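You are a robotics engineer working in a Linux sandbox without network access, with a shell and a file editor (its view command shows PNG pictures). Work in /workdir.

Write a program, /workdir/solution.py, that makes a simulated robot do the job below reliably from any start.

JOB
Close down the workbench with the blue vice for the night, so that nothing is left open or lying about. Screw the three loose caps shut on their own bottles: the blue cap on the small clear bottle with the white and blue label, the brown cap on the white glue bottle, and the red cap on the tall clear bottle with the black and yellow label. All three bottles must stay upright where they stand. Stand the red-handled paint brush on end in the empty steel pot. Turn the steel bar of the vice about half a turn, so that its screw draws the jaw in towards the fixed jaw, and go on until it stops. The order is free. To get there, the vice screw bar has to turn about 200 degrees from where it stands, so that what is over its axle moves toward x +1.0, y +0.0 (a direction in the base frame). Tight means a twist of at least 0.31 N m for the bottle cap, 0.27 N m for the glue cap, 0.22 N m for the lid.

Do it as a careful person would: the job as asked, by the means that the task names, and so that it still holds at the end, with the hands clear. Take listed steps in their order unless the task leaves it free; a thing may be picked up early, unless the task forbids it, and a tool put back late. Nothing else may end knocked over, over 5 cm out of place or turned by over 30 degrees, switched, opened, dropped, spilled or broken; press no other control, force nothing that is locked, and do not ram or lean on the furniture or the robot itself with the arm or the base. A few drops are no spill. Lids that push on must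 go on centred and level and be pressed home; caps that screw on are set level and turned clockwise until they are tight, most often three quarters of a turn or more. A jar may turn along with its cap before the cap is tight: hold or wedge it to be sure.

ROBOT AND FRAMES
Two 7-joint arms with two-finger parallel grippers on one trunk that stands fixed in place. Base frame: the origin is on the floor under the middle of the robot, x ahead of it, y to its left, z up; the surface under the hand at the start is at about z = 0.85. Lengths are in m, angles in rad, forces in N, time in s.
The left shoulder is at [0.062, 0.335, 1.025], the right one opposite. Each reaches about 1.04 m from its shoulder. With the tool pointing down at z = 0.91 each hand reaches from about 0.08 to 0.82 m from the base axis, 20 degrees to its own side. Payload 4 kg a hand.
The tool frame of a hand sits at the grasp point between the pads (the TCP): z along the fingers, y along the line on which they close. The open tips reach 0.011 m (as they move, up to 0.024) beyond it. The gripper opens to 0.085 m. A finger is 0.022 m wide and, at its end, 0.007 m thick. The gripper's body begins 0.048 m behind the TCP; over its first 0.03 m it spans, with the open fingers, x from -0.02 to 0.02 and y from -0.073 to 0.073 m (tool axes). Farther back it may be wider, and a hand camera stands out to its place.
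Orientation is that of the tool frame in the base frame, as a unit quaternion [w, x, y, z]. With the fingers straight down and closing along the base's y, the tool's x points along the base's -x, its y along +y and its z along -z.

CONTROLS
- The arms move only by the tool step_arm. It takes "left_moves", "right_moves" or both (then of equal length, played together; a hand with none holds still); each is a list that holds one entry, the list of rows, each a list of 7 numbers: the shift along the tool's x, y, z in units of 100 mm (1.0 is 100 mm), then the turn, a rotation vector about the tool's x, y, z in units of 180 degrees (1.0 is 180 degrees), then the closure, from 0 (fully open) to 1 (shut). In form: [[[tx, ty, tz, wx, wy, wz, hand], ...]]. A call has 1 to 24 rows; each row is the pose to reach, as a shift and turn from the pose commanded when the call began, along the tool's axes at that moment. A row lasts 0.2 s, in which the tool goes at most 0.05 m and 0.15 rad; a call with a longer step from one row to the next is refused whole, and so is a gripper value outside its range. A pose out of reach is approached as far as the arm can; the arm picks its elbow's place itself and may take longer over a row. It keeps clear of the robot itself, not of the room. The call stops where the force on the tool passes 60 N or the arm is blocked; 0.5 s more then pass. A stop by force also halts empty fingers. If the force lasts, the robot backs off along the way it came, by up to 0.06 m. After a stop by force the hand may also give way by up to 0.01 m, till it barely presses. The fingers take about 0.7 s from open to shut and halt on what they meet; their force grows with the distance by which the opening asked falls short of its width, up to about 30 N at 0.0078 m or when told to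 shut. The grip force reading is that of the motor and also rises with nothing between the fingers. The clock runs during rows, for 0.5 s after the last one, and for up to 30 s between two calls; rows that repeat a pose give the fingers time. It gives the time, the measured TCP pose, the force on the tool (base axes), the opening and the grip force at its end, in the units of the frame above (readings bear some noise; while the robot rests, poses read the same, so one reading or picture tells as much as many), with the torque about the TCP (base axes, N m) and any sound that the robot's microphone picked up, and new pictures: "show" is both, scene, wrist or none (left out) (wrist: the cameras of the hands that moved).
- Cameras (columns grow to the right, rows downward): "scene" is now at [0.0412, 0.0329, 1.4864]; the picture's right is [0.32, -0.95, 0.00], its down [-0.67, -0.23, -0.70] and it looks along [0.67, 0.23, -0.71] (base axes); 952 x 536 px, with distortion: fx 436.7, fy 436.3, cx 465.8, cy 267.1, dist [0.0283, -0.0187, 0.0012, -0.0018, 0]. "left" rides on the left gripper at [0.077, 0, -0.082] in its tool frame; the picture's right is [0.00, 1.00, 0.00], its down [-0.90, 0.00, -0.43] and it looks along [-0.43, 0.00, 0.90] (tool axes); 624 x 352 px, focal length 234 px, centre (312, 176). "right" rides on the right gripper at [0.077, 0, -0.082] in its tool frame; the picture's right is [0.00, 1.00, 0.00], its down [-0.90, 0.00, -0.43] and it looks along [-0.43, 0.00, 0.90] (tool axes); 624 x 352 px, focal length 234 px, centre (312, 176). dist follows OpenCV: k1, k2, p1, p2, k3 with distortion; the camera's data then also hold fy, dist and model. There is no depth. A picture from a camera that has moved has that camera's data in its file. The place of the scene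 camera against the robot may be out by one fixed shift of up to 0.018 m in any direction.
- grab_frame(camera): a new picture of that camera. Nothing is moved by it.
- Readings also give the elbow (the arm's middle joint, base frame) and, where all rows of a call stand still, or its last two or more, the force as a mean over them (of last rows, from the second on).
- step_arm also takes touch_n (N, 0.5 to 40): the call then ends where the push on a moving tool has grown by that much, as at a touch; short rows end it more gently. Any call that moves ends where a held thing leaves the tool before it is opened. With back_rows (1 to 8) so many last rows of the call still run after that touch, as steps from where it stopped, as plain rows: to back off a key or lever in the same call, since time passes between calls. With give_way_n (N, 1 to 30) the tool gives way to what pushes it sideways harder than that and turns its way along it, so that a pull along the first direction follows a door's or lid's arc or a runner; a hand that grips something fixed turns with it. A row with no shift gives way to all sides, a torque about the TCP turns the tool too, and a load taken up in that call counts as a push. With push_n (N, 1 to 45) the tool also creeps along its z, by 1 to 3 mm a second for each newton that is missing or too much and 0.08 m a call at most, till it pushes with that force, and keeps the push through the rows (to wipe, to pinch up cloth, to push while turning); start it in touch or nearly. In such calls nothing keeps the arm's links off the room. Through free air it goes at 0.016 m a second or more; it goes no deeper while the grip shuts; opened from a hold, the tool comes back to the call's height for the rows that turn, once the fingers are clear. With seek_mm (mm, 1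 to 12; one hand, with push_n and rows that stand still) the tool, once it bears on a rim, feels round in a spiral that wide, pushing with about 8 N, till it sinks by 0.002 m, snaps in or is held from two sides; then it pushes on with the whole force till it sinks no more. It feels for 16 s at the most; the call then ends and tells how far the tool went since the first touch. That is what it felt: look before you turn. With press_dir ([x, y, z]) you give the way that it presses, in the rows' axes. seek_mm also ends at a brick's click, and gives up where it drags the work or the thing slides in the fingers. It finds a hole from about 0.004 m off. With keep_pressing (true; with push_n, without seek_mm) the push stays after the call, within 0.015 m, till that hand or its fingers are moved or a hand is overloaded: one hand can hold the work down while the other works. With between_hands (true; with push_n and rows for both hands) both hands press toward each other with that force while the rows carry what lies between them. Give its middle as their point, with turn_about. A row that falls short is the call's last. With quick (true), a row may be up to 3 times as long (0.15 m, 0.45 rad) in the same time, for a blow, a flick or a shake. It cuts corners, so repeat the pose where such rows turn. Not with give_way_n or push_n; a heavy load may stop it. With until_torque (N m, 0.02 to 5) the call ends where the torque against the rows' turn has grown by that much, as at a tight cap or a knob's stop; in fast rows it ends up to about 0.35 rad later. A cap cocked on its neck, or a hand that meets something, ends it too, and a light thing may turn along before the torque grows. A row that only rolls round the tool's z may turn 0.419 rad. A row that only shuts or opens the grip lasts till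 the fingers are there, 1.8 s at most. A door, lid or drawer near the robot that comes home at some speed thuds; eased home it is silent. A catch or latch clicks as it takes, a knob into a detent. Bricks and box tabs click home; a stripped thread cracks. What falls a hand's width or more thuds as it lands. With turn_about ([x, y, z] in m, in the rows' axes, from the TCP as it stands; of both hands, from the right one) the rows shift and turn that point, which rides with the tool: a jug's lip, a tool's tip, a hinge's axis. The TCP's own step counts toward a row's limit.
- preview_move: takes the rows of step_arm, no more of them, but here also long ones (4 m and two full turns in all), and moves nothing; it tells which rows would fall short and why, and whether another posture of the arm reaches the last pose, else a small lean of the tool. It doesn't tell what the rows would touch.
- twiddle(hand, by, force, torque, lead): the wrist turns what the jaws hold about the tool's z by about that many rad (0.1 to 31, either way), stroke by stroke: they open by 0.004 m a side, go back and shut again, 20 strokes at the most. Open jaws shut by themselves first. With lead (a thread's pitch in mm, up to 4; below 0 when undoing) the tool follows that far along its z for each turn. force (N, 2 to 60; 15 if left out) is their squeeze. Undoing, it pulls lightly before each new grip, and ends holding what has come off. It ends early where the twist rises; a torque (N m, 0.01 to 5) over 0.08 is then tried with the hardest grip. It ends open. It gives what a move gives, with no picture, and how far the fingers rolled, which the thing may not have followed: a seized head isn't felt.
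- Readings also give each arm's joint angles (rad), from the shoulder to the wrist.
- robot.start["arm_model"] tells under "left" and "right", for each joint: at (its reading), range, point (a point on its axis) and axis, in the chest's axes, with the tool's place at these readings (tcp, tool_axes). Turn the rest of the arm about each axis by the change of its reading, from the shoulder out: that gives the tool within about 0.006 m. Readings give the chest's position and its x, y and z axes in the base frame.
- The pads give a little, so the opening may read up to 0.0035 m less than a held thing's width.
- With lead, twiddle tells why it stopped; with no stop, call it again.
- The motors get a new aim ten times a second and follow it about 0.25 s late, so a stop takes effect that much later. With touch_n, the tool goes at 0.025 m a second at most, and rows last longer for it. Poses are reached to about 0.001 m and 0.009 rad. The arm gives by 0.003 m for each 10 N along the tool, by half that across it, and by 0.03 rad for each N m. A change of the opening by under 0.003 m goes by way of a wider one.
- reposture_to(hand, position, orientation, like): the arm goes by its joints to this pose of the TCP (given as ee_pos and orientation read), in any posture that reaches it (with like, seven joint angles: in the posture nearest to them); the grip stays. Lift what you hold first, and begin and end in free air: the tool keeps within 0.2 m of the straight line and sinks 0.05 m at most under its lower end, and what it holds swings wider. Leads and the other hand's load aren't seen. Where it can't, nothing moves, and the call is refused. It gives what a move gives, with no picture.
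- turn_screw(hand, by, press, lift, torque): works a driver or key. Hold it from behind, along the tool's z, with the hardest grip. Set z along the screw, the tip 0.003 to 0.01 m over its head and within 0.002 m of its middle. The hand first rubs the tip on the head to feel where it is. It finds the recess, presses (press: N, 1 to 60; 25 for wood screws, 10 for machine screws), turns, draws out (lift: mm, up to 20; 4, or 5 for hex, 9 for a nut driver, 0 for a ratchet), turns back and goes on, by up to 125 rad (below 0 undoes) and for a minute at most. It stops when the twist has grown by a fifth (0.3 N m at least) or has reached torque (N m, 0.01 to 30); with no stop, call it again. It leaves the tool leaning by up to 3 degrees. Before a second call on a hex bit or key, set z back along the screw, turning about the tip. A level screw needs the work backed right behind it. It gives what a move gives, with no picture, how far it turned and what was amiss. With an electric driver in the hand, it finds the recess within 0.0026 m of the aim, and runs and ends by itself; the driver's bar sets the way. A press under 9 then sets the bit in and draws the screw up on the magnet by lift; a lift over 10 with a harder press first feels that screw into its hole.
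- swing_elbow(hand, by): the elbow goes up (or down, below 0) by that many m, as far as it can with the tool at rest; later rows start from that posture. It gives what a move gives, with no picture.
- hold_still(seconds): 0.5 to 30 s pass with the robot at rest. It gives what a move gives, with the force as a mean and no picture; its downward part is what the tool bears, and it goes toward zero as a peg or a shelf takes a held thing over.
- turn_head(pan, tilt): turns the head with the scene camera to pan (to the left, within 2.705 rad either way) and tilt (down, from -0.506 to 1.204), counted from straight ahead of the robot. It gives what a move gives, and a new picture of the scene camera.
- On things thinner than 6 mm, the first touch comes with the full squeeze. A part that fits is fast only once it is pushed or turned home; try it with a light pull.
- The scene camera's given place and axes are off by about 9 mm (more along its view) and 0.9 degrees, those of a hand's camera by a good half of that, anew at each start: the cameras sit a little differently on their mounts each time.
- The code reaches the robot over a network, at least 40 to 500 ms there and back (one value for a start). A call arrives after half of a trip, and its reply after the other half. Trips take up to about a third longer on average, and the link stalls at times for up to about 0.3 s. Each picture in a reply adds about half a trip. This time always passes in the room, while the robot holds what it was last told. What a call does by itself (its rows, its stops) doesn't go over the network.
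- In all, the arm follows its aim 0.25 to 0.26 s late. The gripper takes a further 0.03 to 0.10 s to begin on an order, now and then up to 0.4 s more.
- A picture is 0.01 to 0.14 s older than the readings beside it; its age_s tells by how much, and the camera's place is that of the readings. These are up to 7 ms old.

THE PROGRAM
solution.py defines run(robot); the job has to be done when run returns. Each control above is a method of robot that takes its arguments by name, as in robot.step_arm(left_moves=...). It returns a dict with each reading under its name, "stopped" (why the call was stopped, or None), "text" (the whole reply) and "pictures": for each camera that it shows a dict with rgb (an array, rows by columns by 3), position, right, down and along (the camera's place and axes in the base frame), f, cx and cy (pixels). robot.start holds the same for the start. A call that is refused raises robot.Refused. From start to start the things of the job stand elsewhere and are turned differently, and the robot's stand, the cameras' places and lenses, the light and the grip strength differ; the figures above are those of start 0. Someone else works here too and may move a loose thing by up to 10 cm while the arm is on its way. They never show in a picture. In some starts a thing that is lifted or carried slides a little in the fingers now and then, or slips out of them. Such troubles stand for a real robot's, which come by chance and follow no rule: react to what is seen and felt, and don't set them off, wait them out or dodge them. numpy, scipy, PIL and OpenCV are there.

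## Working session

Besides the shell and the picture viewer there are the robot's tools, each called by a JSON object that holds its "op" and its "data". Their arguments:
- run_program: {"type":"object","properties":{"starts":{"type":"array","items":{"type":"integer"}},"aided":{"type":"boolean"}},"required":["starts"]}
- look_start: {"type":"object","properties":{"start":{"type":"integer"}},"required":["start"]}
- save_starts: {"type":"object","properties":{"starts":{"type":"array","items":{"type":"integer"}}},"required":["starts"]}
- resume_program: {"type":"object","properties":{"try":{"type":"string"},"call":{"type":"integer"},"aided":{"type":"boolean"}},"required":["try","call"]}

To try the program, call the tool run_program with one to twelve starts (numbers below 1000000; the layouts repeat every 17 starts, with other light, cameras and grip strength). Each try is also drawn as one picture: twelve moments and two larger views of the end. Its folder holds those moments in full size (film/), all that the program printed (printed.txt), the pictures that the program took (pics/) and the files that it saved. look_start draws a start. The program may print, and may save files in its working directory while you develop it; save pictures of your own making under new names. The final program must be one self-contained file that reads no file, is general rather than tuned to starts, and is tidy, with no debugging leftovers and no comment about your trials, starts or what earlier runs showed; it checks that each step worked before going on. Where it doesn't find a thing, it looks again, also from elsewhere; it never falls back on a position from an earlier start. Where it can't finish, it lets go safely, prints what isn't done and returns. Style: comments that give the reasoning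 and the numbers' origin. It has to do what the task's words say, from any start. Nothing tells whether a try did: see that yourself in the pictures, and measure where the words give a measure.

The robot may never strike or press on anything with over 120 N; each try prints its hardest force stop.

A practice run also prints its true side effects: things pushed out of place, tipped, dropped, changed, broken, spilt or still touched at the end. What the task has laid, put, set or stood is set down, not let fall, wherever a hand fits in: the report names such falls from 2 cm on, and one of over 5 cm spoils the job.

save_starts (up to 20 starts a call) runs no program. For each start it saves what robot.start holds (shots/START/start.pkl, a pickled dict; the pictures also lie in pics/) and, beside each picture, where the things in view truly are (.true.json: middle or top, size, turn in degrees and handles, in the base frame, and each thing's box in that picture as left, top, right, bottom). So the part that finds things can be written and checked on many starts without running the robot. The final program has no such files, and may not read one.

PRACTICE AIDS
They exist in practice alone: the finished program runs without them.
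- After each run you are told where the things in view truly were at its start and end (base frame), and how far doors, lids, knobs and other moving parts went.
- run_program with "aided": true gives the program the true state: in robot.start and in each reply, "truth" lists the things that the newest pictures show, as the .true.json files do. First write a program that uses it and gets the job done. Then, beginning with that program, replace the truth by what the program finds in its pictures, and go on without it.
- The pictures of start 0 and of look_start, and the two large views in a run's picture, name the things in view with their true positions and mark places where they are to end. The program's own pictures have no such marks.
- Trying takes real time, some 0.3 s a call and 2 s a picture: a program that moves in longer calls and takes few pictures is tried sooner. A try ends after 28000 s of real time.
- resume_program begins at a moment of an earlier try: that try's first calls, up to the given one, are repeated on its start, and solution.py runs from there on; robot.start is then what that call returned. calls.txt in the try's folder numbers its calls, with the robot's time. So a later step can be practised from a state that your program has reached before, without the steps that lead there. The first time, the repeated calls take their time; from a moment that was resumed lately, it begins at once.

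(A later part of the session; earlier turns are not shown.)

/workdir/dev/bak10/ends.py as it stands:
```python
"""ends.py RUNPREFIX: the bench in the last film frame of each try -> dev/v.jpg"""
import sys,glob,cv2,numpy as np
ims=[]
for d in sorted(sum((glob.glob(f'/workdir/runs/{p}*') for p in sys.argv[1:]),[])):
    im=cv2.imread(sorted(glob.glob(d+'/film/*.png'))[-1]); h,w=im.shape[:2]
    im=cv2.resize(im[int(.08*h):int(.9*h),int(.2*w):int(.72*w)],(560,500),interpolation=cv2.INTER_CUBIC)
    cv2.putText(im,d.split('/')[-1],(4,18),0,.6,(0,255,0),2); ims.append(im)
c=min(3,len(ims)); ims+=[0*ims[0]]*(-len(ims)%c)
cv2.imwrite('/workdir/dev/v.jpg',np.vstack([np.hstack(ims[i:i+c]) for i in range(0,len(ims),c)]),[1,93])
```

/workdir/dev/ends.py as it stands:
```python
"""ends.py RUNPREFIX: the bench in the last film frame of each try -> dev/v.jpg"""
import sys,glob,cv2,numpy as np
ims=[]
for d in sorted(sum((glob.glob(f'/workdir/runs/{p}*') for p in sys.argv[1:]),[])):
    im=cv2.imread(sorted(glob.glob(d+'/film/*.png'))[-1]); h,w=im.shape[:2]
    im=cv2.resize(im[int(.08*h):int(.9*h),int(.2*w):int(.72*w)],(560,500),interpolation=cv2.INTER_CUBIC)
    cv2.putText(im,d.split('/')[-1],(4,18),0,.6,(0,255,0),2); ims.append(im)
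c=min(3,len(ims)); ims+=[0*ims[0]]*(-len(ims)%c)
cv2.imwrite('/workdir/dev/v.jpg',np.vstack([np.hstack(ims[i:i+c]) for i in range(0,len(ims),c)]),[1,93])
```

```bash
cd /workdir; cmp solution.py dev/final_v5.py && echo same; cd dev; python3 ends.py 051 052; ls ../runs | tail -12
```

```text
same
049_start232
049_start233
049_start234
049_start235
050_start28
051_start236
052_start237
052_start238
052_start239
052_start240
052_start241
052_start242
```

View /workdir/dev/v.jpg

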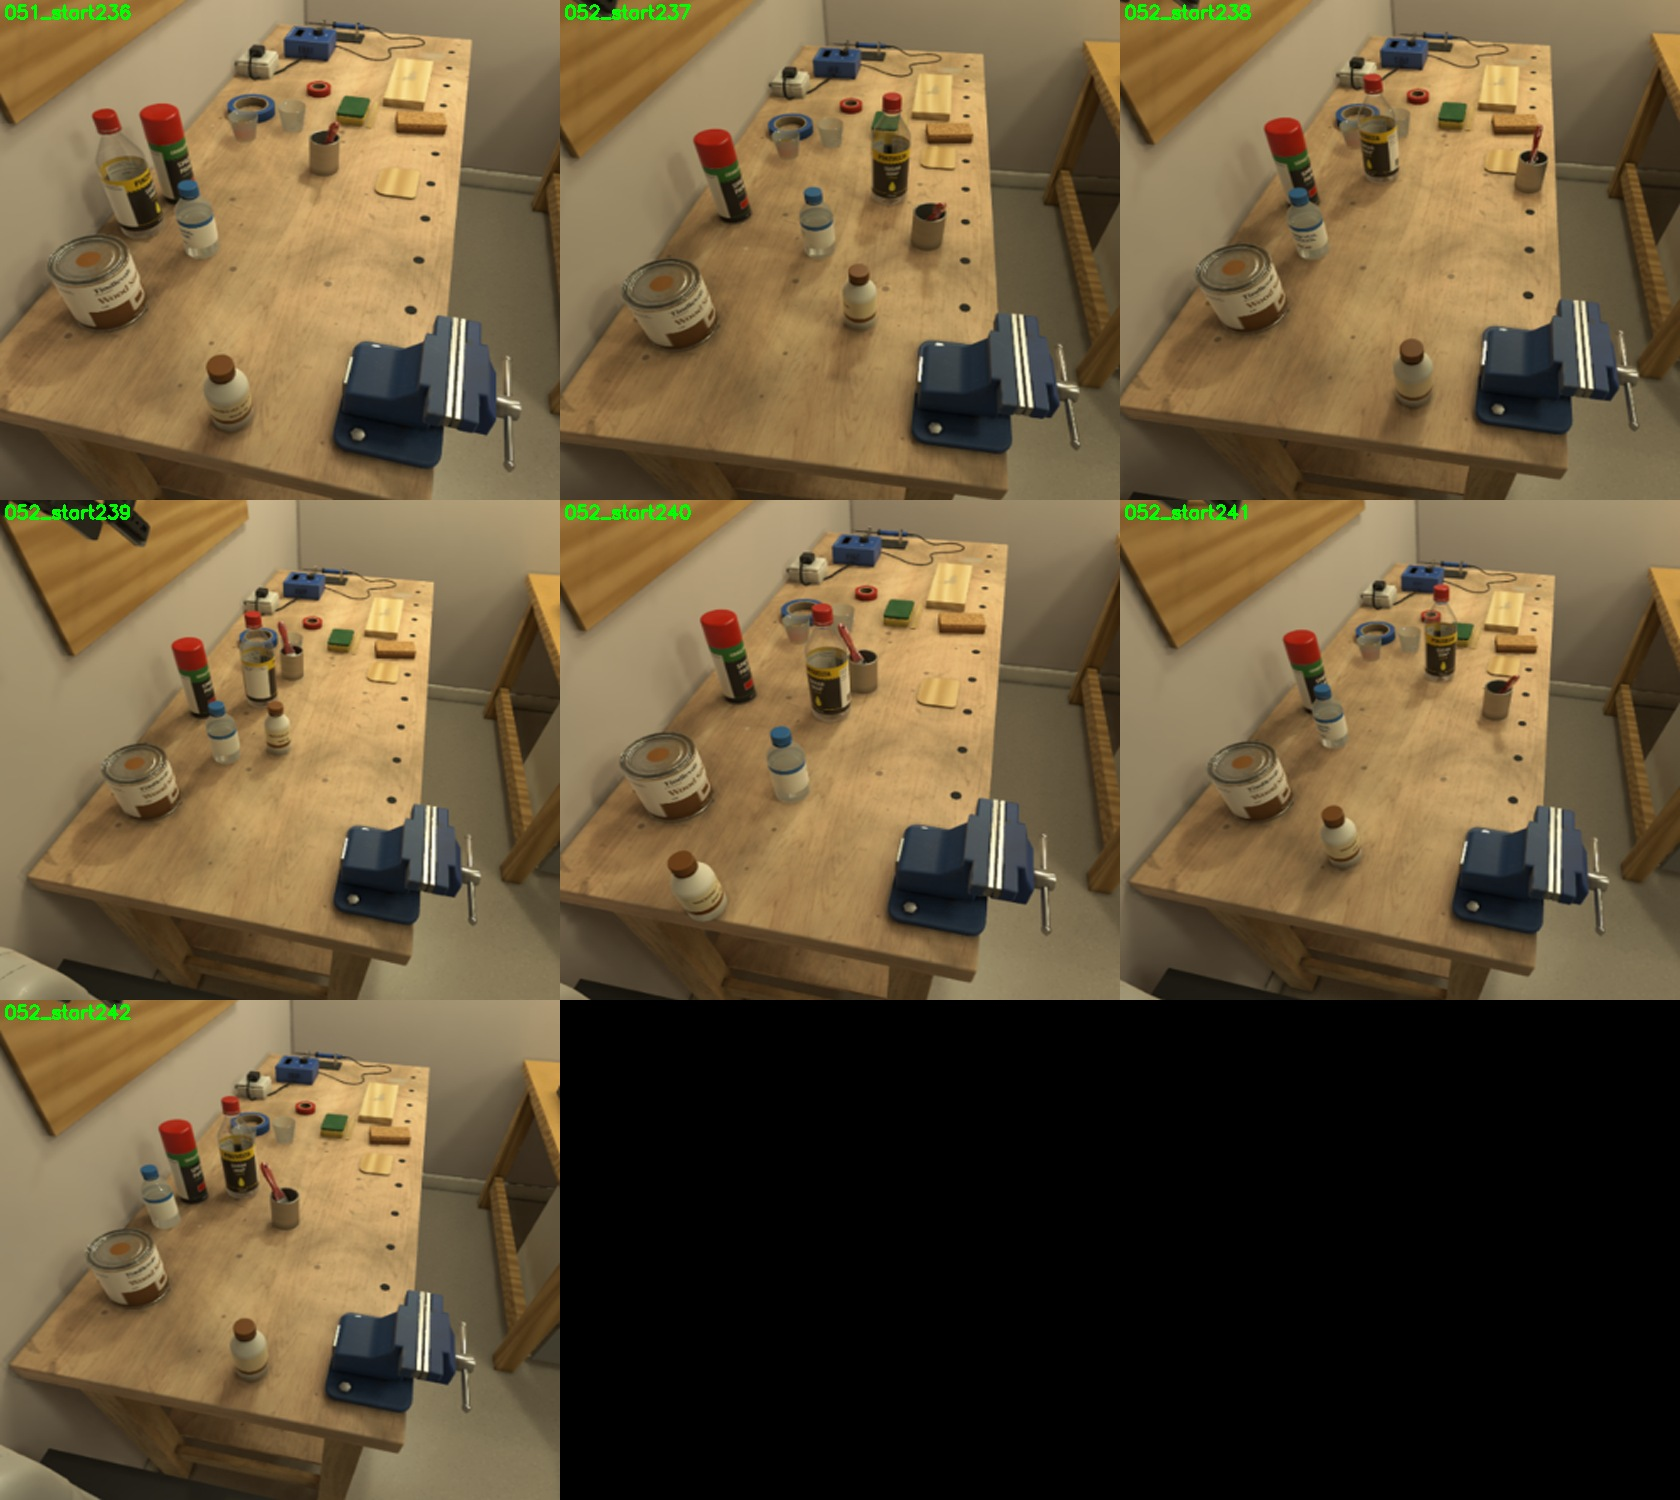

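{"op": "run_program", "data": {"starts": [243,244,245,246,247], "aided": false}}

```text
start 243: the program ran to its end; ended at 572 s after 319 calls; force stops 0; side effects: none; picture: runs/053_start243/film.png
truly, at the start (base frame, m): alcohol bottle middle [0.702, 0.417, 0.924], turned 120.0 degrees; round glue bottle middle [0.555, 0.351, 0.914], turned 122.0 degrees; sugar soap bottle middle [0.853, 0.314, 0.971], turned -146.0 degrees; paint brush middle [0.566, 0.116, 0.856], turned 7.0 degrees; brush pot middle [0.723, 0.014, 0.89], turned -14.0 degrees; vice screw bar middle [0.43, -0.099, 0.896], turned to 200.0 degrees (shut 0.0, open 200.0); vice jaw middle [0.43, -0.024, 0.92], slid to 0.0033 (shut 0.0, open 0.08)
truly, at the end (base frame, m): alcohol bottle middle [0.702, 0.417, 0.924], turned 120.0 degrees; round glue bottle middle [0.555, 0.351, 0.914], turned 121.0 degrees; sugar soap bottle middle [0.854, 0.315, 0.971], turned -146.0 degrees; paint brush middle [0.719, -0.003, 0.923], turned 78.0 degrees; brush pot middle [0.723, 0.014, 0.89], turned -14.0 degrees; vice screw bar middle [0.43, -0.095, 0.896], turned to -0.0 degrees (shut 0.0, open 200.0)
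truly, parts that move: vice screw bar turns from 0 (shut) to 200 (open) degrees: 200 at the start, -0 to 200 on the way, -0 at the end; vice jaw slides from 0 (shut) to 80 (open) mm: 3.3 at the start, -0 to 3.3 on the way, -0 at the end; left side bench drawer slides from 0 (shut) to 385 (open) mm: 0 at the start, 0 to 0 on the way, 0 at the end
Done closing the glue bottle: tight at 0.48 N m after 264 degrees.
Done closing the small bottle: tight at 0.46 N m after 260 degrees.
Done closing the tall bottle: tight at 0.38 N m after 263 degrees.
Done standing the brush in the pot: it stands on end.
Done closing the vice: at its stop after 201 degrees.
All five jobs are done.

start 244: the program ran to its end; ended at 482 s after 277 calls; force stops 0; side effects: none; picture: runs/053_start244/film.png
truly, at the start (base frame, m): alcohol bottle middle [0.573, 0.318, 0.924], turned -82.0 degrees; round glue bottle middle [0.417, 0.236, 0.914], turned 70.0 degrees; sugar soap bottle middle [0.714, 0.33, 0.971], turned -174.0 degrees; paint brush middle [0.554, 0.031, 0.856], turned -161.0 degrees; brush pot middle [0.891, 0.26, 0.89], turned 39.0 degrees; foam model stand middle [1.565, -1.412, 0.943], turned -90.0 degrees; vice screw bar middle [0.38, -0.098, 0.896], turned to 200.0 degrees (shut 0.0, open 200.0); vice jaw middle [0.38, -0.024, 0.92], slid to 0.0033 (shut 0.0, open 0.08); glue cap middle [0.422, 0.17, 0.858], turned -90.0 degrees; bottle cap middle [0.512, 0.17, 0.858], turned -90.0 degrees; lid middle [0.602, 0.17, 0.861], turned -90.0 degrees; wood stain tin middle [0.45, 0.475, 0.909], turned -10.0 degrees
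truly, at the end (base frame, m): alcohol bottle middle [0.573, 0.318, 0.924], turned -82.0 degrees; round glue bottle middle [0.417, 0.236, 0.914], turned 70.0 degrees; sugar soap bottle middle [0.715, 0.33, 0.971], turned -174.0 degrees; paint brush middle [0.895, 0.26, 0.931], turned 39.0 degrees; brush pot middle [0.891, 0.26, 0.89], turned 39.0 degrees; foam model stand middle [1.565, -1.412, 0.943], turned -90.0 degrees; vice screw bar middle [0.38, -0.095, 0.896], turned to -0.0 degrees (shut 0.0, open 200.0); glue cap middle [0.417, 0.236, 0.974], turned 120.0 degrees; bottle cap middle [0.573, 0.318, 0.994], turned 37.0 degrees
truly, parts that move: vice screw bar turns from 0 (shut) to 200 (open) degrees: 200 at the start, -0 to 200 on the way, -0 at the end; vice jaw slides from 0 (shut) to 80 (open) mm: 3.3 at the start, -0 to 3.3 on the way, 0 at the end; left side bench drawer slides from 0 (shut) to 385 (open) mm: 0 at the start, 0 to 0 on the way, 0 at the end
Done closing the glue bottle: tight at 0.42 N m after 261 degrees.
Done closing the small bottle: tight at 0.53 N m after 264 degrees.
Done closing the tall bottle: tight at 0.39 N m after 263 degrees.
Done standing the brush in the pot: it stands on end.
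Done closing the vice: at its stop after 201 degrees.
All five jobs are done.

start 245: the program ran to its end; ended at 538 s after 322 calls; force stops 0; side effects: none; picture: runs/053_start245/film.png
truly, at the start (base frame, m): alcohol bottle middle [0.513, 0.21, 0.924], turned -59.0 degrees; round glue bottle middle [0.329, 0.423, 0.914], turned -144.0 degrees; sugar soap bottle middle [0.631, 0.427, 0.971], turned 176.0 degrees; paint brush middle [0.564, -0.009, 0.856], turned -134.0 degrees; brush pot middle [0.69, 0.007, 0.89], turned -46.0 degrees; vice screw bar middle [0.38, -0.149, 0.896], turned to 200.0 degrees (shut 0.0, open 200.0); vice jaw middle [0.38, -0.074, 0.92], slid to 0.0033 (shut 0.0, open 0.08); wood stain tin middle [0.45, 0.425, 0.909], turned -10.0 degrees; bottle cap middle [0.501, 0.12, 0.858], turned -90.0 degrees; glue cap middle [0.411, 0.12, 0.858], turned -90.0 degrees; lid middle [0.591, 0.12, 0.861], turned -90.0 degrees; lid middle [0.75, 0.445, 1.023], turned -10.0 degrees
truly, at the end (base frame, m): alcohol bottle middle [0.513, 0.21, 0.924], turned -59.0 degrees; round glue bottle middle [0.33, 0.422, 0.914], turned -144.0 degrees; sugar soap bottle middle [0.632, 0.427, 0.971], turned 176.0 degrees; paint brush middle [0.688, 0.01, 0.931], turned 49.0 degrees; brush pot middle [0.69, 0.007, 0.89], turned -46.0 degrees; foam model stand middle [1.564, -1.463, 0.943], turned -90.0 degrees; vice screw bar middle [0.38, -0.145, 0.896], turned to -0.0 degrees (shut 0.0, open 200.0); lid middle [0.632, 0.427, 1.086], turned 14.0 degrees; bottle cap middle [0.513, 0.21, 0.994], turned 137.0 degrees; glue cap middle [0.33, 0.422, 0.974], turned 0.0 degrees
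truly, parts that move: vice screw bar turns from 0 (shut) to 200 (open) degrees: 200 at the start, -0 to 200 on the way, -0 at the end; vice jaw slides from 0 (shut) to 80 (open) mm: 3.3 at the start, -0 to 3.3 on the way, -0 at the end; left side bench drawer slides from 0 (shut) to 385 (open) mm: 0 at the start, 0 to 0 on the way, 0 at the end
Done closing the glue bottle: tight at 0.44 N m after 261 degrees.
Done closing the small bottle: tight at 0.50 N m after 260 degrees.
Done closing the tall bottle: tight at 0.42 N m after 269 degrees.
While standing the brush in the pot: the brush has slipped out of the fingers.
While standing the brush in the pot: the brush is not quite as it was seen before.
Done standing the brush in the pot: it stands on end.
Done closing the vice: at its stop after 201 degrees.
All five jobs are done.

start 246: the program ran to its end; ended at 593 s after 324 calls; force stops 0; side effects: none; picture: runs/053_start246/film.png
truly, at the start (base frame, m): alcohol bottle middle [0.758, -0.164, 0.924], turned 91.0 degrees; round glue bottle middle [0.406, 0.161, 0.914], turned 127.0 degrees; sugar soap bottle middle [0.904, 0.148, 0.971], turned -174.0 degrees; paint brush middle [0.519, -0.113, 0.856], turned -110.0 degrees; brush pot middle [0.957, -0.138, 0.89], turned -64.0 degrees; vice screw bar middle [0.305, -0.091, 0.896], turned to 200.0 degrees (shut 0.0, open 200.0); vice jaw middle [0.358, -0.038, 0.92], slid to 0.0033 (shut 0.0, open 0.08); glue cap middle [0.555, 0.039, 0.858], turned -135.0 degrees
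truly, at the end (base frame, m): alcohol bottle middle [0.758, -0.164, 0.924], turned 91.0 degrees; round glue bottle middle [0.407, 0.162, 0.914], turned 128.0 degrees; sugar soap bottle middle [0.907, 0.149, 0.971], turned -173.0 degrees; paint brush middle [0.972, -0.146, 0.924], turned 153.0 degrees; brush pot middle [0.957, -0.138, 0.89], turned -64.0 degrees; vice screw bar middle [0.307, -0.089, 0.896], turned to -0.0 degrees (shut 0.0, open 200.0); glue cap middle [0.407, 0.162, 0.974], turned -32.0 degrees
truly, parts that move: vice screw bar turns from 0 (shut) to 200 (open) degrees: 200 at the start, -0 to 200 on the way, -0 at the end; vice jaw slides from 0 (shut) to 80 (open) mm: 3.3 at the start, -0 to 3.3 on the way, -0 at the end; left side bench drawer slides from 0 (shut) to 385 (open) mm: 0 at the start, 0 to 0 on the way, 0 at the end
Done closing the glue bottle: tight at 0.55 N m after 266 degrees.
Done closing the small bottle: tight at 0.47 N m after 263 degrees.
Done closing the tall bottle: tight at 0.40 N m after 263 degrees.
Done standing the brush in the pot: it stands on end.
Done closing the vice: at its stop after 201 degrees.
All five jobs are done.

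start 247: the program ran to its end; ended at 560 s after 303 calls; force stops 0; side effects: none; picture: runs/053_start247/film.png
truly, at the start (base frame, m): alcohol bottle middle [0.654, 0.303, 0.924], turned -165.0 degrees; round glue bottle middle [0.447, 0.157, 0.914], turned 173.0 degrees; sugar soap bottle middle [0.712, 0.143, 0.971], turned 14.0 degrees; paint brush middle [0.595, -0.066, 0.856], turned -80.0 degrees; brush pot middle [0.787, -0.094, 0.89], turned -111.0 degrees; foam model stand middle [1.564, -1.513, 0.943], turned -90.0 degrees; vice screw bar middle [0.38, -0.199, 0.896], turned to 200.0 degrees (shut 0.0, open 200.0); vice jaw middle [0.38, -0.124, 0.92], slid to 0.0033 (shut 0.0, open 0.08); wood stain tin middle [0.45, 0.375, 0.909], turned -10.0 degrees; glue cap middle [0.384, 0.07, 0.858], turned -90.0 degrees; bottle cap middle [0.474, 0.07, 0.858], turned -90.0 degrees; lid middle [0.564, 0.07, 0.861], turned -90.0 degrees
truly, at the end (base frame, m): alcohol bottle middle [0.655, 0.303, 0.924], turned -166.0 degrees; round glue bottle middle [0.448, 0.156, 0.914], turned 173.0 degrees; sugar soap bottle middle [0.712, 0.144, 0.971], turned 14.0 degrees; paint brush middle [0.788, -0.094, 0.931], turned -17.0 degrees; brush pot middle [0.787, -0.094, 0.89], turned -111.0 degrees; foam model stand middle [1.564, -1.513, 0.943], turned -90.0 degrees; vice screw bar middle [0.38, -0.195, 0.896], turned to -0.0 degrees (shut 0.0, open 200.0); glue cap middle [0.448, 0.156, 0.974], turned -82.0 degrees
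truly, parts that move: vice screw bar turns from 0 (shut) to 200 (open) degrees: 200 at the start, -0 to 200 on the way, -0 at the end; vice jaw slides from 0 (shut) to 80 (open) mm: 3.3 at the start, -0 to 3.3 on the way, -0 at the end; left side bench drawer slides from 0 (shut) to 385 (open) mm: 0 at the start, 0 to 0 on the way, 0 at the end
Done closing the glue bottle: tight at 0.46 N m after 263 degrees.
Done closing the small bottle: tight at 0.52 N m after 263 degrees.
Done closing the tall bottle: tight at 0.38 N m after 263 degrees.
Done standing the brush in the pot: it stands on end.
Done closing the vice: at its stop after 199 degrees.
All five jobs are done.
```

{"op": "run_program", "data": {"starts": [248,249,250,251,252], "aided": false}}

```text
start 248: the program ran to its end; ended at 621 s after 309 calls; force stops 0; side effects: none; picture: runs/054_start248/film.png
truly, at the start (base frame, m): alcohol bottle middle [0.63, 0.36, 0.924], turned 88.0 degrees; round glue bottle middle [0.336, 0.489, 0.914], turned 73.0 degrees; sugar soap bottle middle [0.599, 0.516, 0.971], turned -18.0 degrees; paint brush middle [0.801, 0.178, 0.856], turned -38.0 degrees; brush pot middle [0.868, 0.359, 0.89], turned -91.0 degrees; vice screw bar middle [0.38, -0.099, 0.896], turned to 200.0 degrees (shut 0.0, open 200.0); vice jaw middle [0.38, -0.024, 0.92], slid to 0.0033 (shut 0.0, open 0.08); wood stain tin middle [0.45, 0.475, 0.909], turned -10.0 degrees; glue cap middle [0.51, 0.21, 0.858], turned -90.0 degrees; lid middle [0.75, 0.495, 1.023], turned -10.0 degrees
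truly, at the end (base frame, m): alcohol bottle middle [0.631, 0.36, 0.924], turned 89.0 degrees; round glue bottle middle [0.337, 0.489, 0.914], turned 72.0 degrees; sugar soap bottle middle [0.599, 0.516, 0.971], turned -18.0 degrees; paint brush middle [0.856, 0.346, 0.923], turned 49.0 degrees; brush pot middle [0.868, 0.359, 0.89], turned -91.0 degrees; foam model stand middle [1.564, -1.413, 0.943], turned -90.0 degrees; vice screw bar middle [0.38, -0.095, 0.896], turned to -0.0 degrees (shut 0.0, open 200.0); lid middle [0.599, 0.516, 1.086], turned 60.0 degrees
truly, parts that move: vice screw bar turns from 0 (shut) to 200 (open) degrees: 200 at the start, -0 to 200 on the way, -0 at the end; vice jaw slides from 0 (shut) to 80 (open) mm: 3.3 at the start, -0 to 3.3 on the way, -0 at the end; left side bench drawer slides from 0 (shut) to 385 (open) mm: 0 at the start, 0 to 0 on the way, 0 at the end
Done closing the glue bottle: tight at 0.54 N m after 266 degrees.
Done closing the small bottle: tight at 0.52 N m after 264 degrees.
Done closing the tall bottle: tight at 0.39 N m after 265 degrees.
Done standing the brush in the pot: it stands on end.
Done closing the vice: at its stop after 199 degrees.
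All five jobs are done.

start 249: the program ran to its end; ended at 661 s after 329 calls; force stops 0; side effects: none; picture: runs/054_start249/film.png
truly, at the start (base frame, m): alcohol bottle middle [0.6, 0.279, 0.924], turned 4.0 degrees; round glue bottle middle [0.468, 0.173, 0.914], turned 69.0 degrees; sugar soap bottle middle [0.812, 0.335, 0.971], turned 141.0 degrees; paint brush middle [0.589, 0.03, 0.856], turned -13.0 degrees; brush pot middle [0.823, 0.203, 0.89], turned 115.0 degrees; foam model stand middle [1.615, -1.462, 0.943], turned -90.0 degrees; vice screw bar middle [0.43, -0.148, 0.896], turned to 200.0 degrees (shut 0.0, open 200.0); vice jaw middle [0.43, -0.074, 0.92], slid to 0.0033 (shut 0.0, open 0.08); wood stain tin middle [0.5, 0.425, 0.909], turned -10.0 degrees; glue cap middle [0.56, 0.164, 0.858], turned -90.0 degrees
truly, at the end (base frame, m): alcohol bottle middle [0.601, 0.279, 0.924], turned 3.0 degrees; round glue bottle middle [0.468, 0.173, 0.914], turned 69.0 degrees; sugar soap bottle middle [0.812, 0.336, 0.971], turned 141.0 degrees; paint brush middle [0.837, 0.213, 0.924], turned -143.0 degrees; brush pot middle [0.823, 0.203, 0.89], turned 115.0 degrees; foam model stand middle [1.615, -1.462, 0.943], turned -90.0 degrees; vice screw bar middle [0.43, -0.145, 0.896], turned to -0.0 degrees (shut 0.0, open 200.0); glue cap middle [0.468, 0.173, 0.974], turned 110.0 degrees
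truly, parts that move: vice screw bar turns from 0 (shut) to 200 (open) degrees: 200 at the start, -0 to 200 on the way, -0 at the end; vice jaw slides from 0 (shut) to 80 (open) mm: 3.3 at the start, -0 to 3.3 on the way, -0 at the end; left side bench drawer slides from 0 (shut) to 385 (open) mm: 0 at the start, 0 to 0 on the way, 0 at the end
Done closing the glue bottle: tight at 0.46 N m after 264 degrees.
Done closing the small bottle: tight at 0.54 N m after 263 degrees.
Done closing the tall bottle: tight at 0.39 N m after 263 degrees.
While standing the brush in the pot: the brush has slipped out of the fingers.
Done standing the brush in the pot: it stands on end.
Done closing the vice: at its stop after 199 degrees.
All five jobs are done.

start 250: the program ran to its end; ended at 539 s after 304 calls; force stops 0; side effects: none; picture: runs/054_start250/film.png
truly, at the start (base frame, m): alcohol bottle middle [0.596, 0.384, 0.924], turned -139.0 degrees; round glue bottle middle [0.399, 0.268, 0.914], turned 95.0 degrees; sugar soap bottle middle [0.804, 0.276, 0.971], turned 59.0 degrees; paint brush middle [0.634, -0.009, 0.856], turned -100.0 degrees; brush pot middle [0.739, -0.006, 0.89], turned -61.0 degrees; vice screw bar middle [0.38, -0.149, 0.896], turned to 200.0 degrees (shut 0.0, open 200.0); vice jaw middle [0.38, -0.074, 0.92], slid to 0.0033 (shut 0.0, open 0.08); wood stain tin middle [0.45, 0.425, 0.909], turned -10.0 degrees; bottle cap middle [0.493, 0.12, 0.858], turned -90.0 degrees; glue cap middle [0.403, 0.12, 0.858], turned -90.0 degrees; lid middle [0.583, 0.12, 0.861], turned -90.0 degrees
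truly, at the end (base frame, m): alcohol bottle middle [0.596, 0.384, 0.924], turned -141.0 degrees; round glue bottle middle [0.399, 0.268, 0.914], turned 95.0 degrees; sugar soap bottle middle [0.806, 0.278, 0.971], turned 59.0 degrees; paint brush middle [0.723, 0.002, 0.923], turned -26.0 degrees; brush pot middle [0.739, -0.006, 0.89], turned -61.0 degrees; foam model stand middle [1.564, -1.463, 0.943], turned -90.0 degrees; vice screw bar middle [0.38, -0.145, 0.896], turned to -0.0 degrees (shut 0.0, open 200.0); glue cap middle [0.399, 0.268, 0.974], turned 54.0 degrees
truly, parts that move: vice screw bar turns from 0 (shut) to 200 (open) degrees: 200 at the start, -0 to 200 on the way, -0 at the end; vice jaw slides from 0 (shut) to 80 (open) mm: 3.3 at the start, -0 to 3.3 on the way, -0 at the end; left side bench drawer slides from 0 (shut) to 385 (open) mm: 0 at the start, 0 to 0 on the way, 0 at the end
Done closing the glue bottle: tight at 0.46 N m after 263 degrees.
Done closing the small bottle: tight at 0.51 N m after 270 degrees.
Done closing the tall bottle: tight at 0.39 N m after 264 degrees.
Done standing the brush in the pot: it stands on end.
Done closing the vice: at its stop after 201 degrees.
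All five jobs are done.

start 251: the program ran to its end; ended at 544 s after 335 calls; force stops 0; side effects: none; picture: runs/054_start251/film.png
truly, at the start (base frame, m): alcohol bottle middle [0.607, 0.369, 0.924], turned 32.0 degrees; round glue bottle middle [0.278, 0.265, 0.914], turned -3.0 degrees; sugar soap bottle middle [0.816, 0.322, 0.971], turned 155.0 degrees; paint brush middle [0.501, 0.044, 0.856], turned 92.0 degrees; brush pot middle [0.62, 0.02, 0.89], turned -170.0 degrees; foam model stand middle [1.564, -1.413, 0.943], turned -90.0 degrees; vice screw bar middle [0.38, -0.099, 0.896], turned to 200.0 degrees (shut 0.0, open 200.0); vice jaw middle [0.38, -0.024, 0.92], slid to 0.0033 (shut 0.0, open 0.08); wood stain tin middle [0.45, 0.475, 0.909], turned -10.0 degrees; glue cap middle [0.387, 0.17, 0.858], turned -90.0 degrees; bottle cap middle [0.477, 0.17, 0.858], turned -90.0 degrees
truly, at the end (base frame, m): alcohol bottle middle [0.607, 0.369, 0.924], turned 32.0 degrees; round glue bottle middle [0.278, 0.265, 0.914], turned -3.0 degrees; sugar soap bottle middle [0.818, 0.323, 0.971], turned 154.0 degrees; paint brush middle [0.621, 0.003, 0.924], turned 92.0 degrees; brush pot middle [0.62, 0.02, 0.89], turned -170.0 degrees; foam model stand middle [1.564, -1.413, 0.943], turned -90.0 degrees; vice screw bar middle [0.38, -0.095, 0.896], turned to -0.0 degrees (shut 0.0, open 200.0); glue cap middle [0.278, 0.265, 0.974], turned 58.0 degrees
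truly, parts that move: vice screw bar turns from 0 (shut) to 200 (open) degrees: 200 at the start, -0 to 200 on the way, -0 at the end; vice jaw slides from 0 (shut) to 80 (open) mm: 3.3 at the start, -0 to 3.3 on the way, -0 at the end; left side bench drawer slides from 0 (shut) to 385 (open) mm: 0 at the start, 0 to 0 on the way, 0 at the end
Done closing the glue bottle: tight at 0.41 N m after 262 degrees.
Done closing the small bottle: tight at 0.47 N m after 263 degrees.
Done closing the tall bottle: tight at 0.37 N m after 264 degrees.
While standing the brush in the pot: the right arm was stopped on its way: stopped (right hand): the held thing left the tool; the commanded pose is now the measured one.
Done standing the brush in the pot: it stands on end.
Done closing the vice: at its stop after 199 degrees.
All five jobs are done.

start 252: the program ran to its end; ended at 701 s after 349 calls; force stops 0; side effects: none; picture: runs/054_start252/film.png
truly, at the start (base frame, m): alcohol bottle middle [0.699, 0.23, 0.924], turned 68.0 degrees; round glue bottle middle [0.684, 0.335, 0.914], turned 104.0 degrees; sugar soap bottle middle [0.912, 0.214, 0.971], turned 31.0 degrees; paint brush middle [0.67, -0.004, 0.856], turned 123.0 degrees; brush pot middle [0.899, 0.097, 0.89], turned -152.0 degrees; vice screw bar middle [0.38, -0.149, 0.896], turned to 200.0 degrees (shut 0.0, open 200.0); vice jaw middle [0.38, -0.074, 0.92], slid to 0.0033 (shut 0.0, open 0.08); wood stain tin middle [0.45, 0.425, 0.909], turned -10.0 degrees
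truly, at the end (base frame, m): alcohol bottle middle [0.701, 0.23, 0.924], turned 68.0 degrees; round glue bottle middle [0.684, 0.335, 0.914], turned 104.0 degrees; sugar soap bottle middle [0.914, 0.215, 0.971], turned 31.0 degrees; paint brush middle [0.899, 0.098, 0.931], turned 56.0 degrees; brush pot middle [0.899, 0.097, 0.89], turned -152.0 degrees; vice screw bar middle [0.38, -0.145, 0.896], turned to -0.0 degrees (shut 0.0, open 200.0)
truly, parts that move: vice screw bar turns from 0 (shut) to 200 (open) degrees: 200 at the start, -0 to 200 on the way, -0 at the end; vice jaw slides from 0 (shut) to 80 (open) mm: 3.3 at the start, -0 to 3.3 on the way, 0 at the end; left side bench drawer slides from 0 (shut) to 385 (open) mm: 0 at the start, 0 to 0 on the way, 0 at the end
Done closing the glue bottle: tight at 0.43 N m after 261 degrees.
Done closing the small bottle: tight at 0.52 N m after 263 degrees.
Done closing the tall bottle: tight at 0.39 N m after 266 degrees.
While standing the brush in the pot: the brush has slipped out of the fingers.
Done standing the brush in the pot: it stands on end.
Done closing the vice: at its stop after 199 degrees.
All five jobs are done.
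```

```bash
cd /workdir/dev; python3 ends.py 053 054
ls ../runs/054_start251; cat ../runs/054_start251/printed.txt
```

```text
calls.txt
film
film.png
pics
printed.txt
solution.py
Done closing the glue bottle: tight at 0.41 N m after 262 degrees.
Done closing the small bottle: tight at 0.47 N m after 263 degrees.
Done closing the tall bottle: tight at 0.37 N m after 264 degrees.
While standing the brush in the pot: the right arm was stopped on its way: stopped (right hand): the held thing left the tool; the commanded pose is now the measured one.
Done standing the brush in the pot: it stands on end.
Done closing the vice: at its stop after 199 degrees.
All five jobs are done.
```

View /workdir/dev/v.jpg

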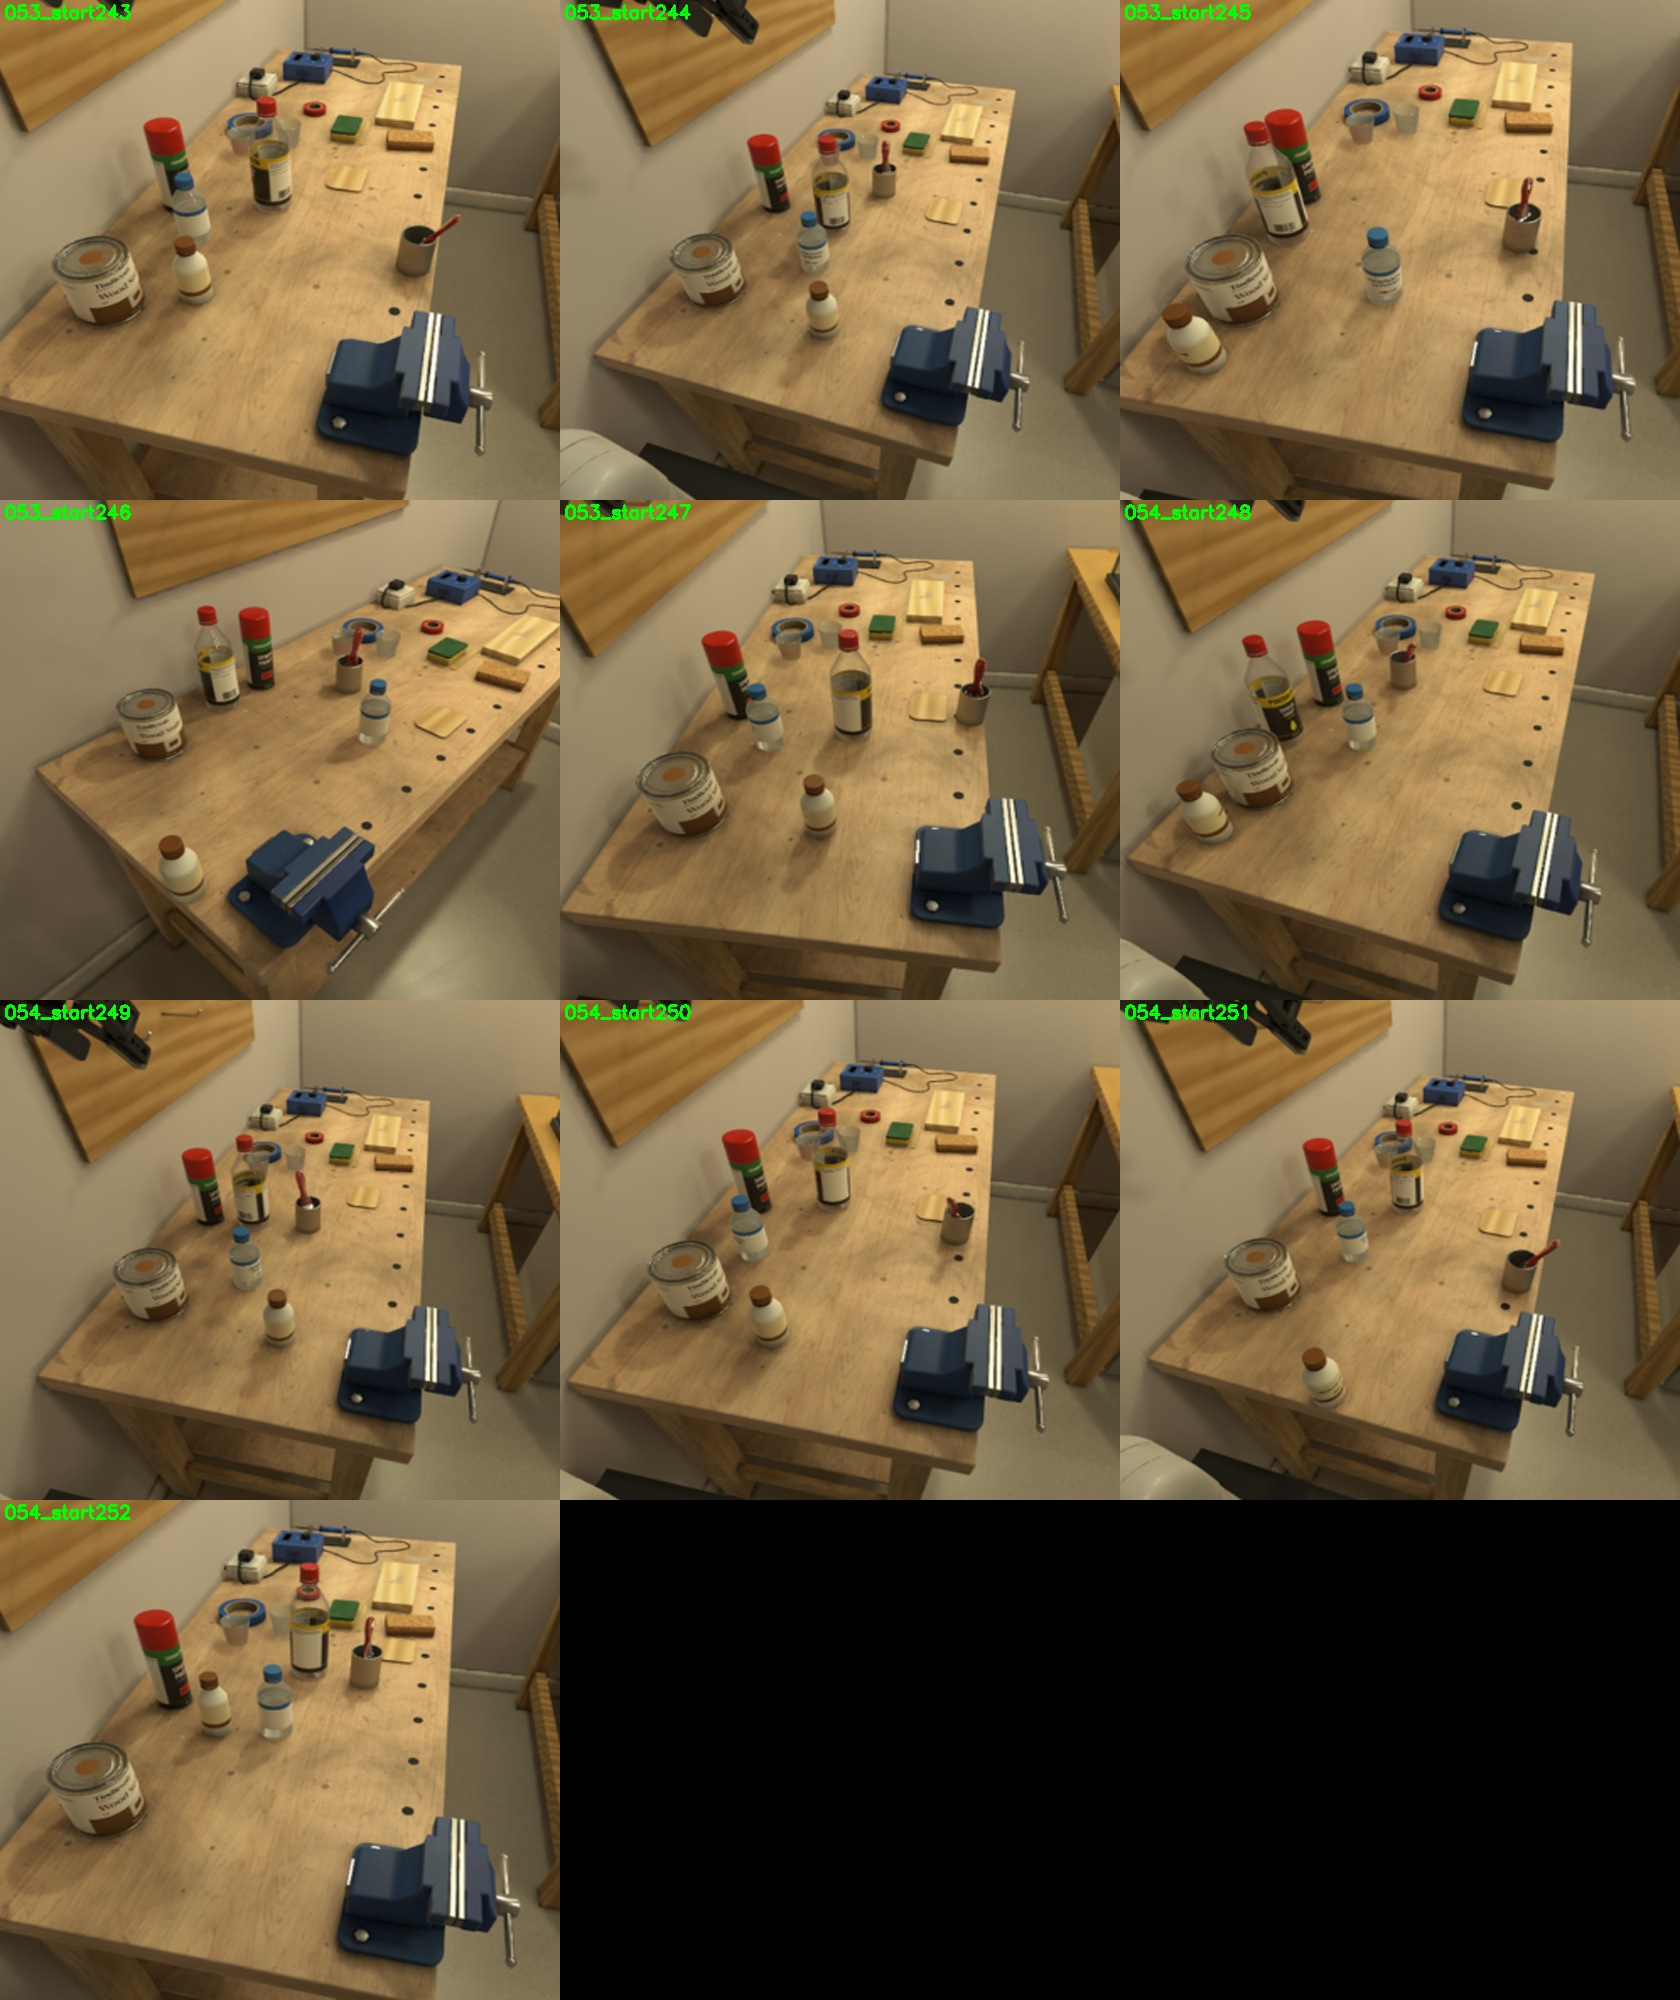

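```bash
cd /workdir; for d in runs/05[1-4]_start*; do cmp -s $d/solution.py solution.py && s=same || s=DIFF; echo "$d $s: $(grep -c '^Done' $d/printed.txt) done; $(grep -v '^Done\|^All five' $d/printed.txt | tr '\n' '|' | cut -c1-260)"; done
echo; grep -h "tight at" runs/05[1-4]_start*/printed.txt | awk '{k=$4; v=$8; if(!(k in m)||v<m[k])m[k]=v} END{for(k in m)print k, "min twist", m[k]}'
echo; grep -n -i "truth\|pickle\|open(\|imwrite\|\.save(" solution.py; grep -n -i "trial\|earlier run\|start [0-9]\|debug\|practice" solution.py; awk 'length>120' solution.py | wc -l; grep -n "^import\|^from" solution.py; python3 -m py_compile solution.py && echo compiles; sed -n 1,40p solution.py
```

```text
runs/051_start236 same: 5 done; 
runs/052_start237 same: 5 done; 
runs/052_start238 same: 5 done; 
runs/052_start239 same: 5 done; 
runs/052_start240 same: 5 done; 
runs/052_start241 same: 5 done; While standing the brush in the pot: the left arm was stopped on its way: stopped (left hand): the held thing left the tool; the commanded pose is now the measured one.|While standing the brush in the pot: the brush is not quite as it was seen before.|While st
runs/052_start242 same: 5 done; 
runs/053_start243 same: 5 done; 
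runs/053_start244 same: 5 done; 
runs/053_start245 same: 5 done; While standing the brush in the pot: the brush has slipped out of the fingers.|While standing the brush in the pot: the brush is not quite as it was seen before.|
runs/053_start246 same: 5 done; 
runs/053_start247 same: 5 done; 
runs/054_start248 same: 5 done; 
runs/054_start249 same: 5 done; While standing the brush in the pot: the brush has slipped out of the fingers.|
runs/054_start250 same: 5 done; 
runs/054_start251 same: 5 done; While standing the brush in the pot: the right arm was stopped on its way: stopped (right hand): the held thing left the tool; the commanded pose is now the measured one.|
runs/054_start252 same: 5 done; While standing the brush in the pot: the brush has slipped out of the fingers.|

small min twist 0.45
tall min twist 0.37
glue min twist 0.41

0
14:from collections import namedtuple
15:from contextlib import suppress
16:from copy import copy
17:from functools import cached_property, partial
18:from itertools import combinations, product
19:from types import SimpleNamespace as Plan
21:import cv2
22:import numpy as np
23:from scipy.optimize import least_squares
24:from scipy.sparse.csgraph import dijkstra
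25:from scipy.spatial.transform import Rotation
compiles
"""Closes down the workbench: three caps screwed on, the brush stood in its pot, the vice drawn shut.

The file builds up from the arms' kinematics to run(), which is at its end:
  Room      holds where the things are, and tells how near the arms come to them.
  planning  picks grips, postures and ways that clear everything, from many candidates at once.
  Arm       turns poses into the robot's calls.
  Eyes      learns how the cameras sit, and finds the things by fitting their outlines to the pictures.
  Work      does the five jobs, checks each step by sight or feel, and begins anew after a mishap.

The sizes and colours below are those of the things themselves and of the bench that the vice is bolted to.
Where anything stands is found from the pictures of the run. Lengths are in m, angles in rad and forces
in N, in the base frame unless it says otherwise.
"""
from collections import namedtuple
from contextlib import suppress
from copy import copy
from functools import cached_property, partial
from itertools import combinations, product
from types import SimpleNamespace as Plan

import cv2
import numpy as np
from scipy.optimize import least_squares
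from scipy.sparse.csgraph import dijkstra
from scipy.spatial.transform import Rotation

X, Y, Z = np.eye(3)


def turn(vector):
    """Rotation matrix (or a stack of them) of a rotation vector."""
    vector = np.asarray(vector, float)
    flat = Rotation.from_rotvec(vector.reshape(-1, 3)).as_matrix()
    return flat.reshape(vector.shape[:-1] + (3, 3))


def rotvec(matrix):
    flat = Rotation.from_matrix(matrix.reshape(-1, 3, 3)).as_rotvec()
    return flat.reshape(matrix.shape[:-2] + (3,))
```

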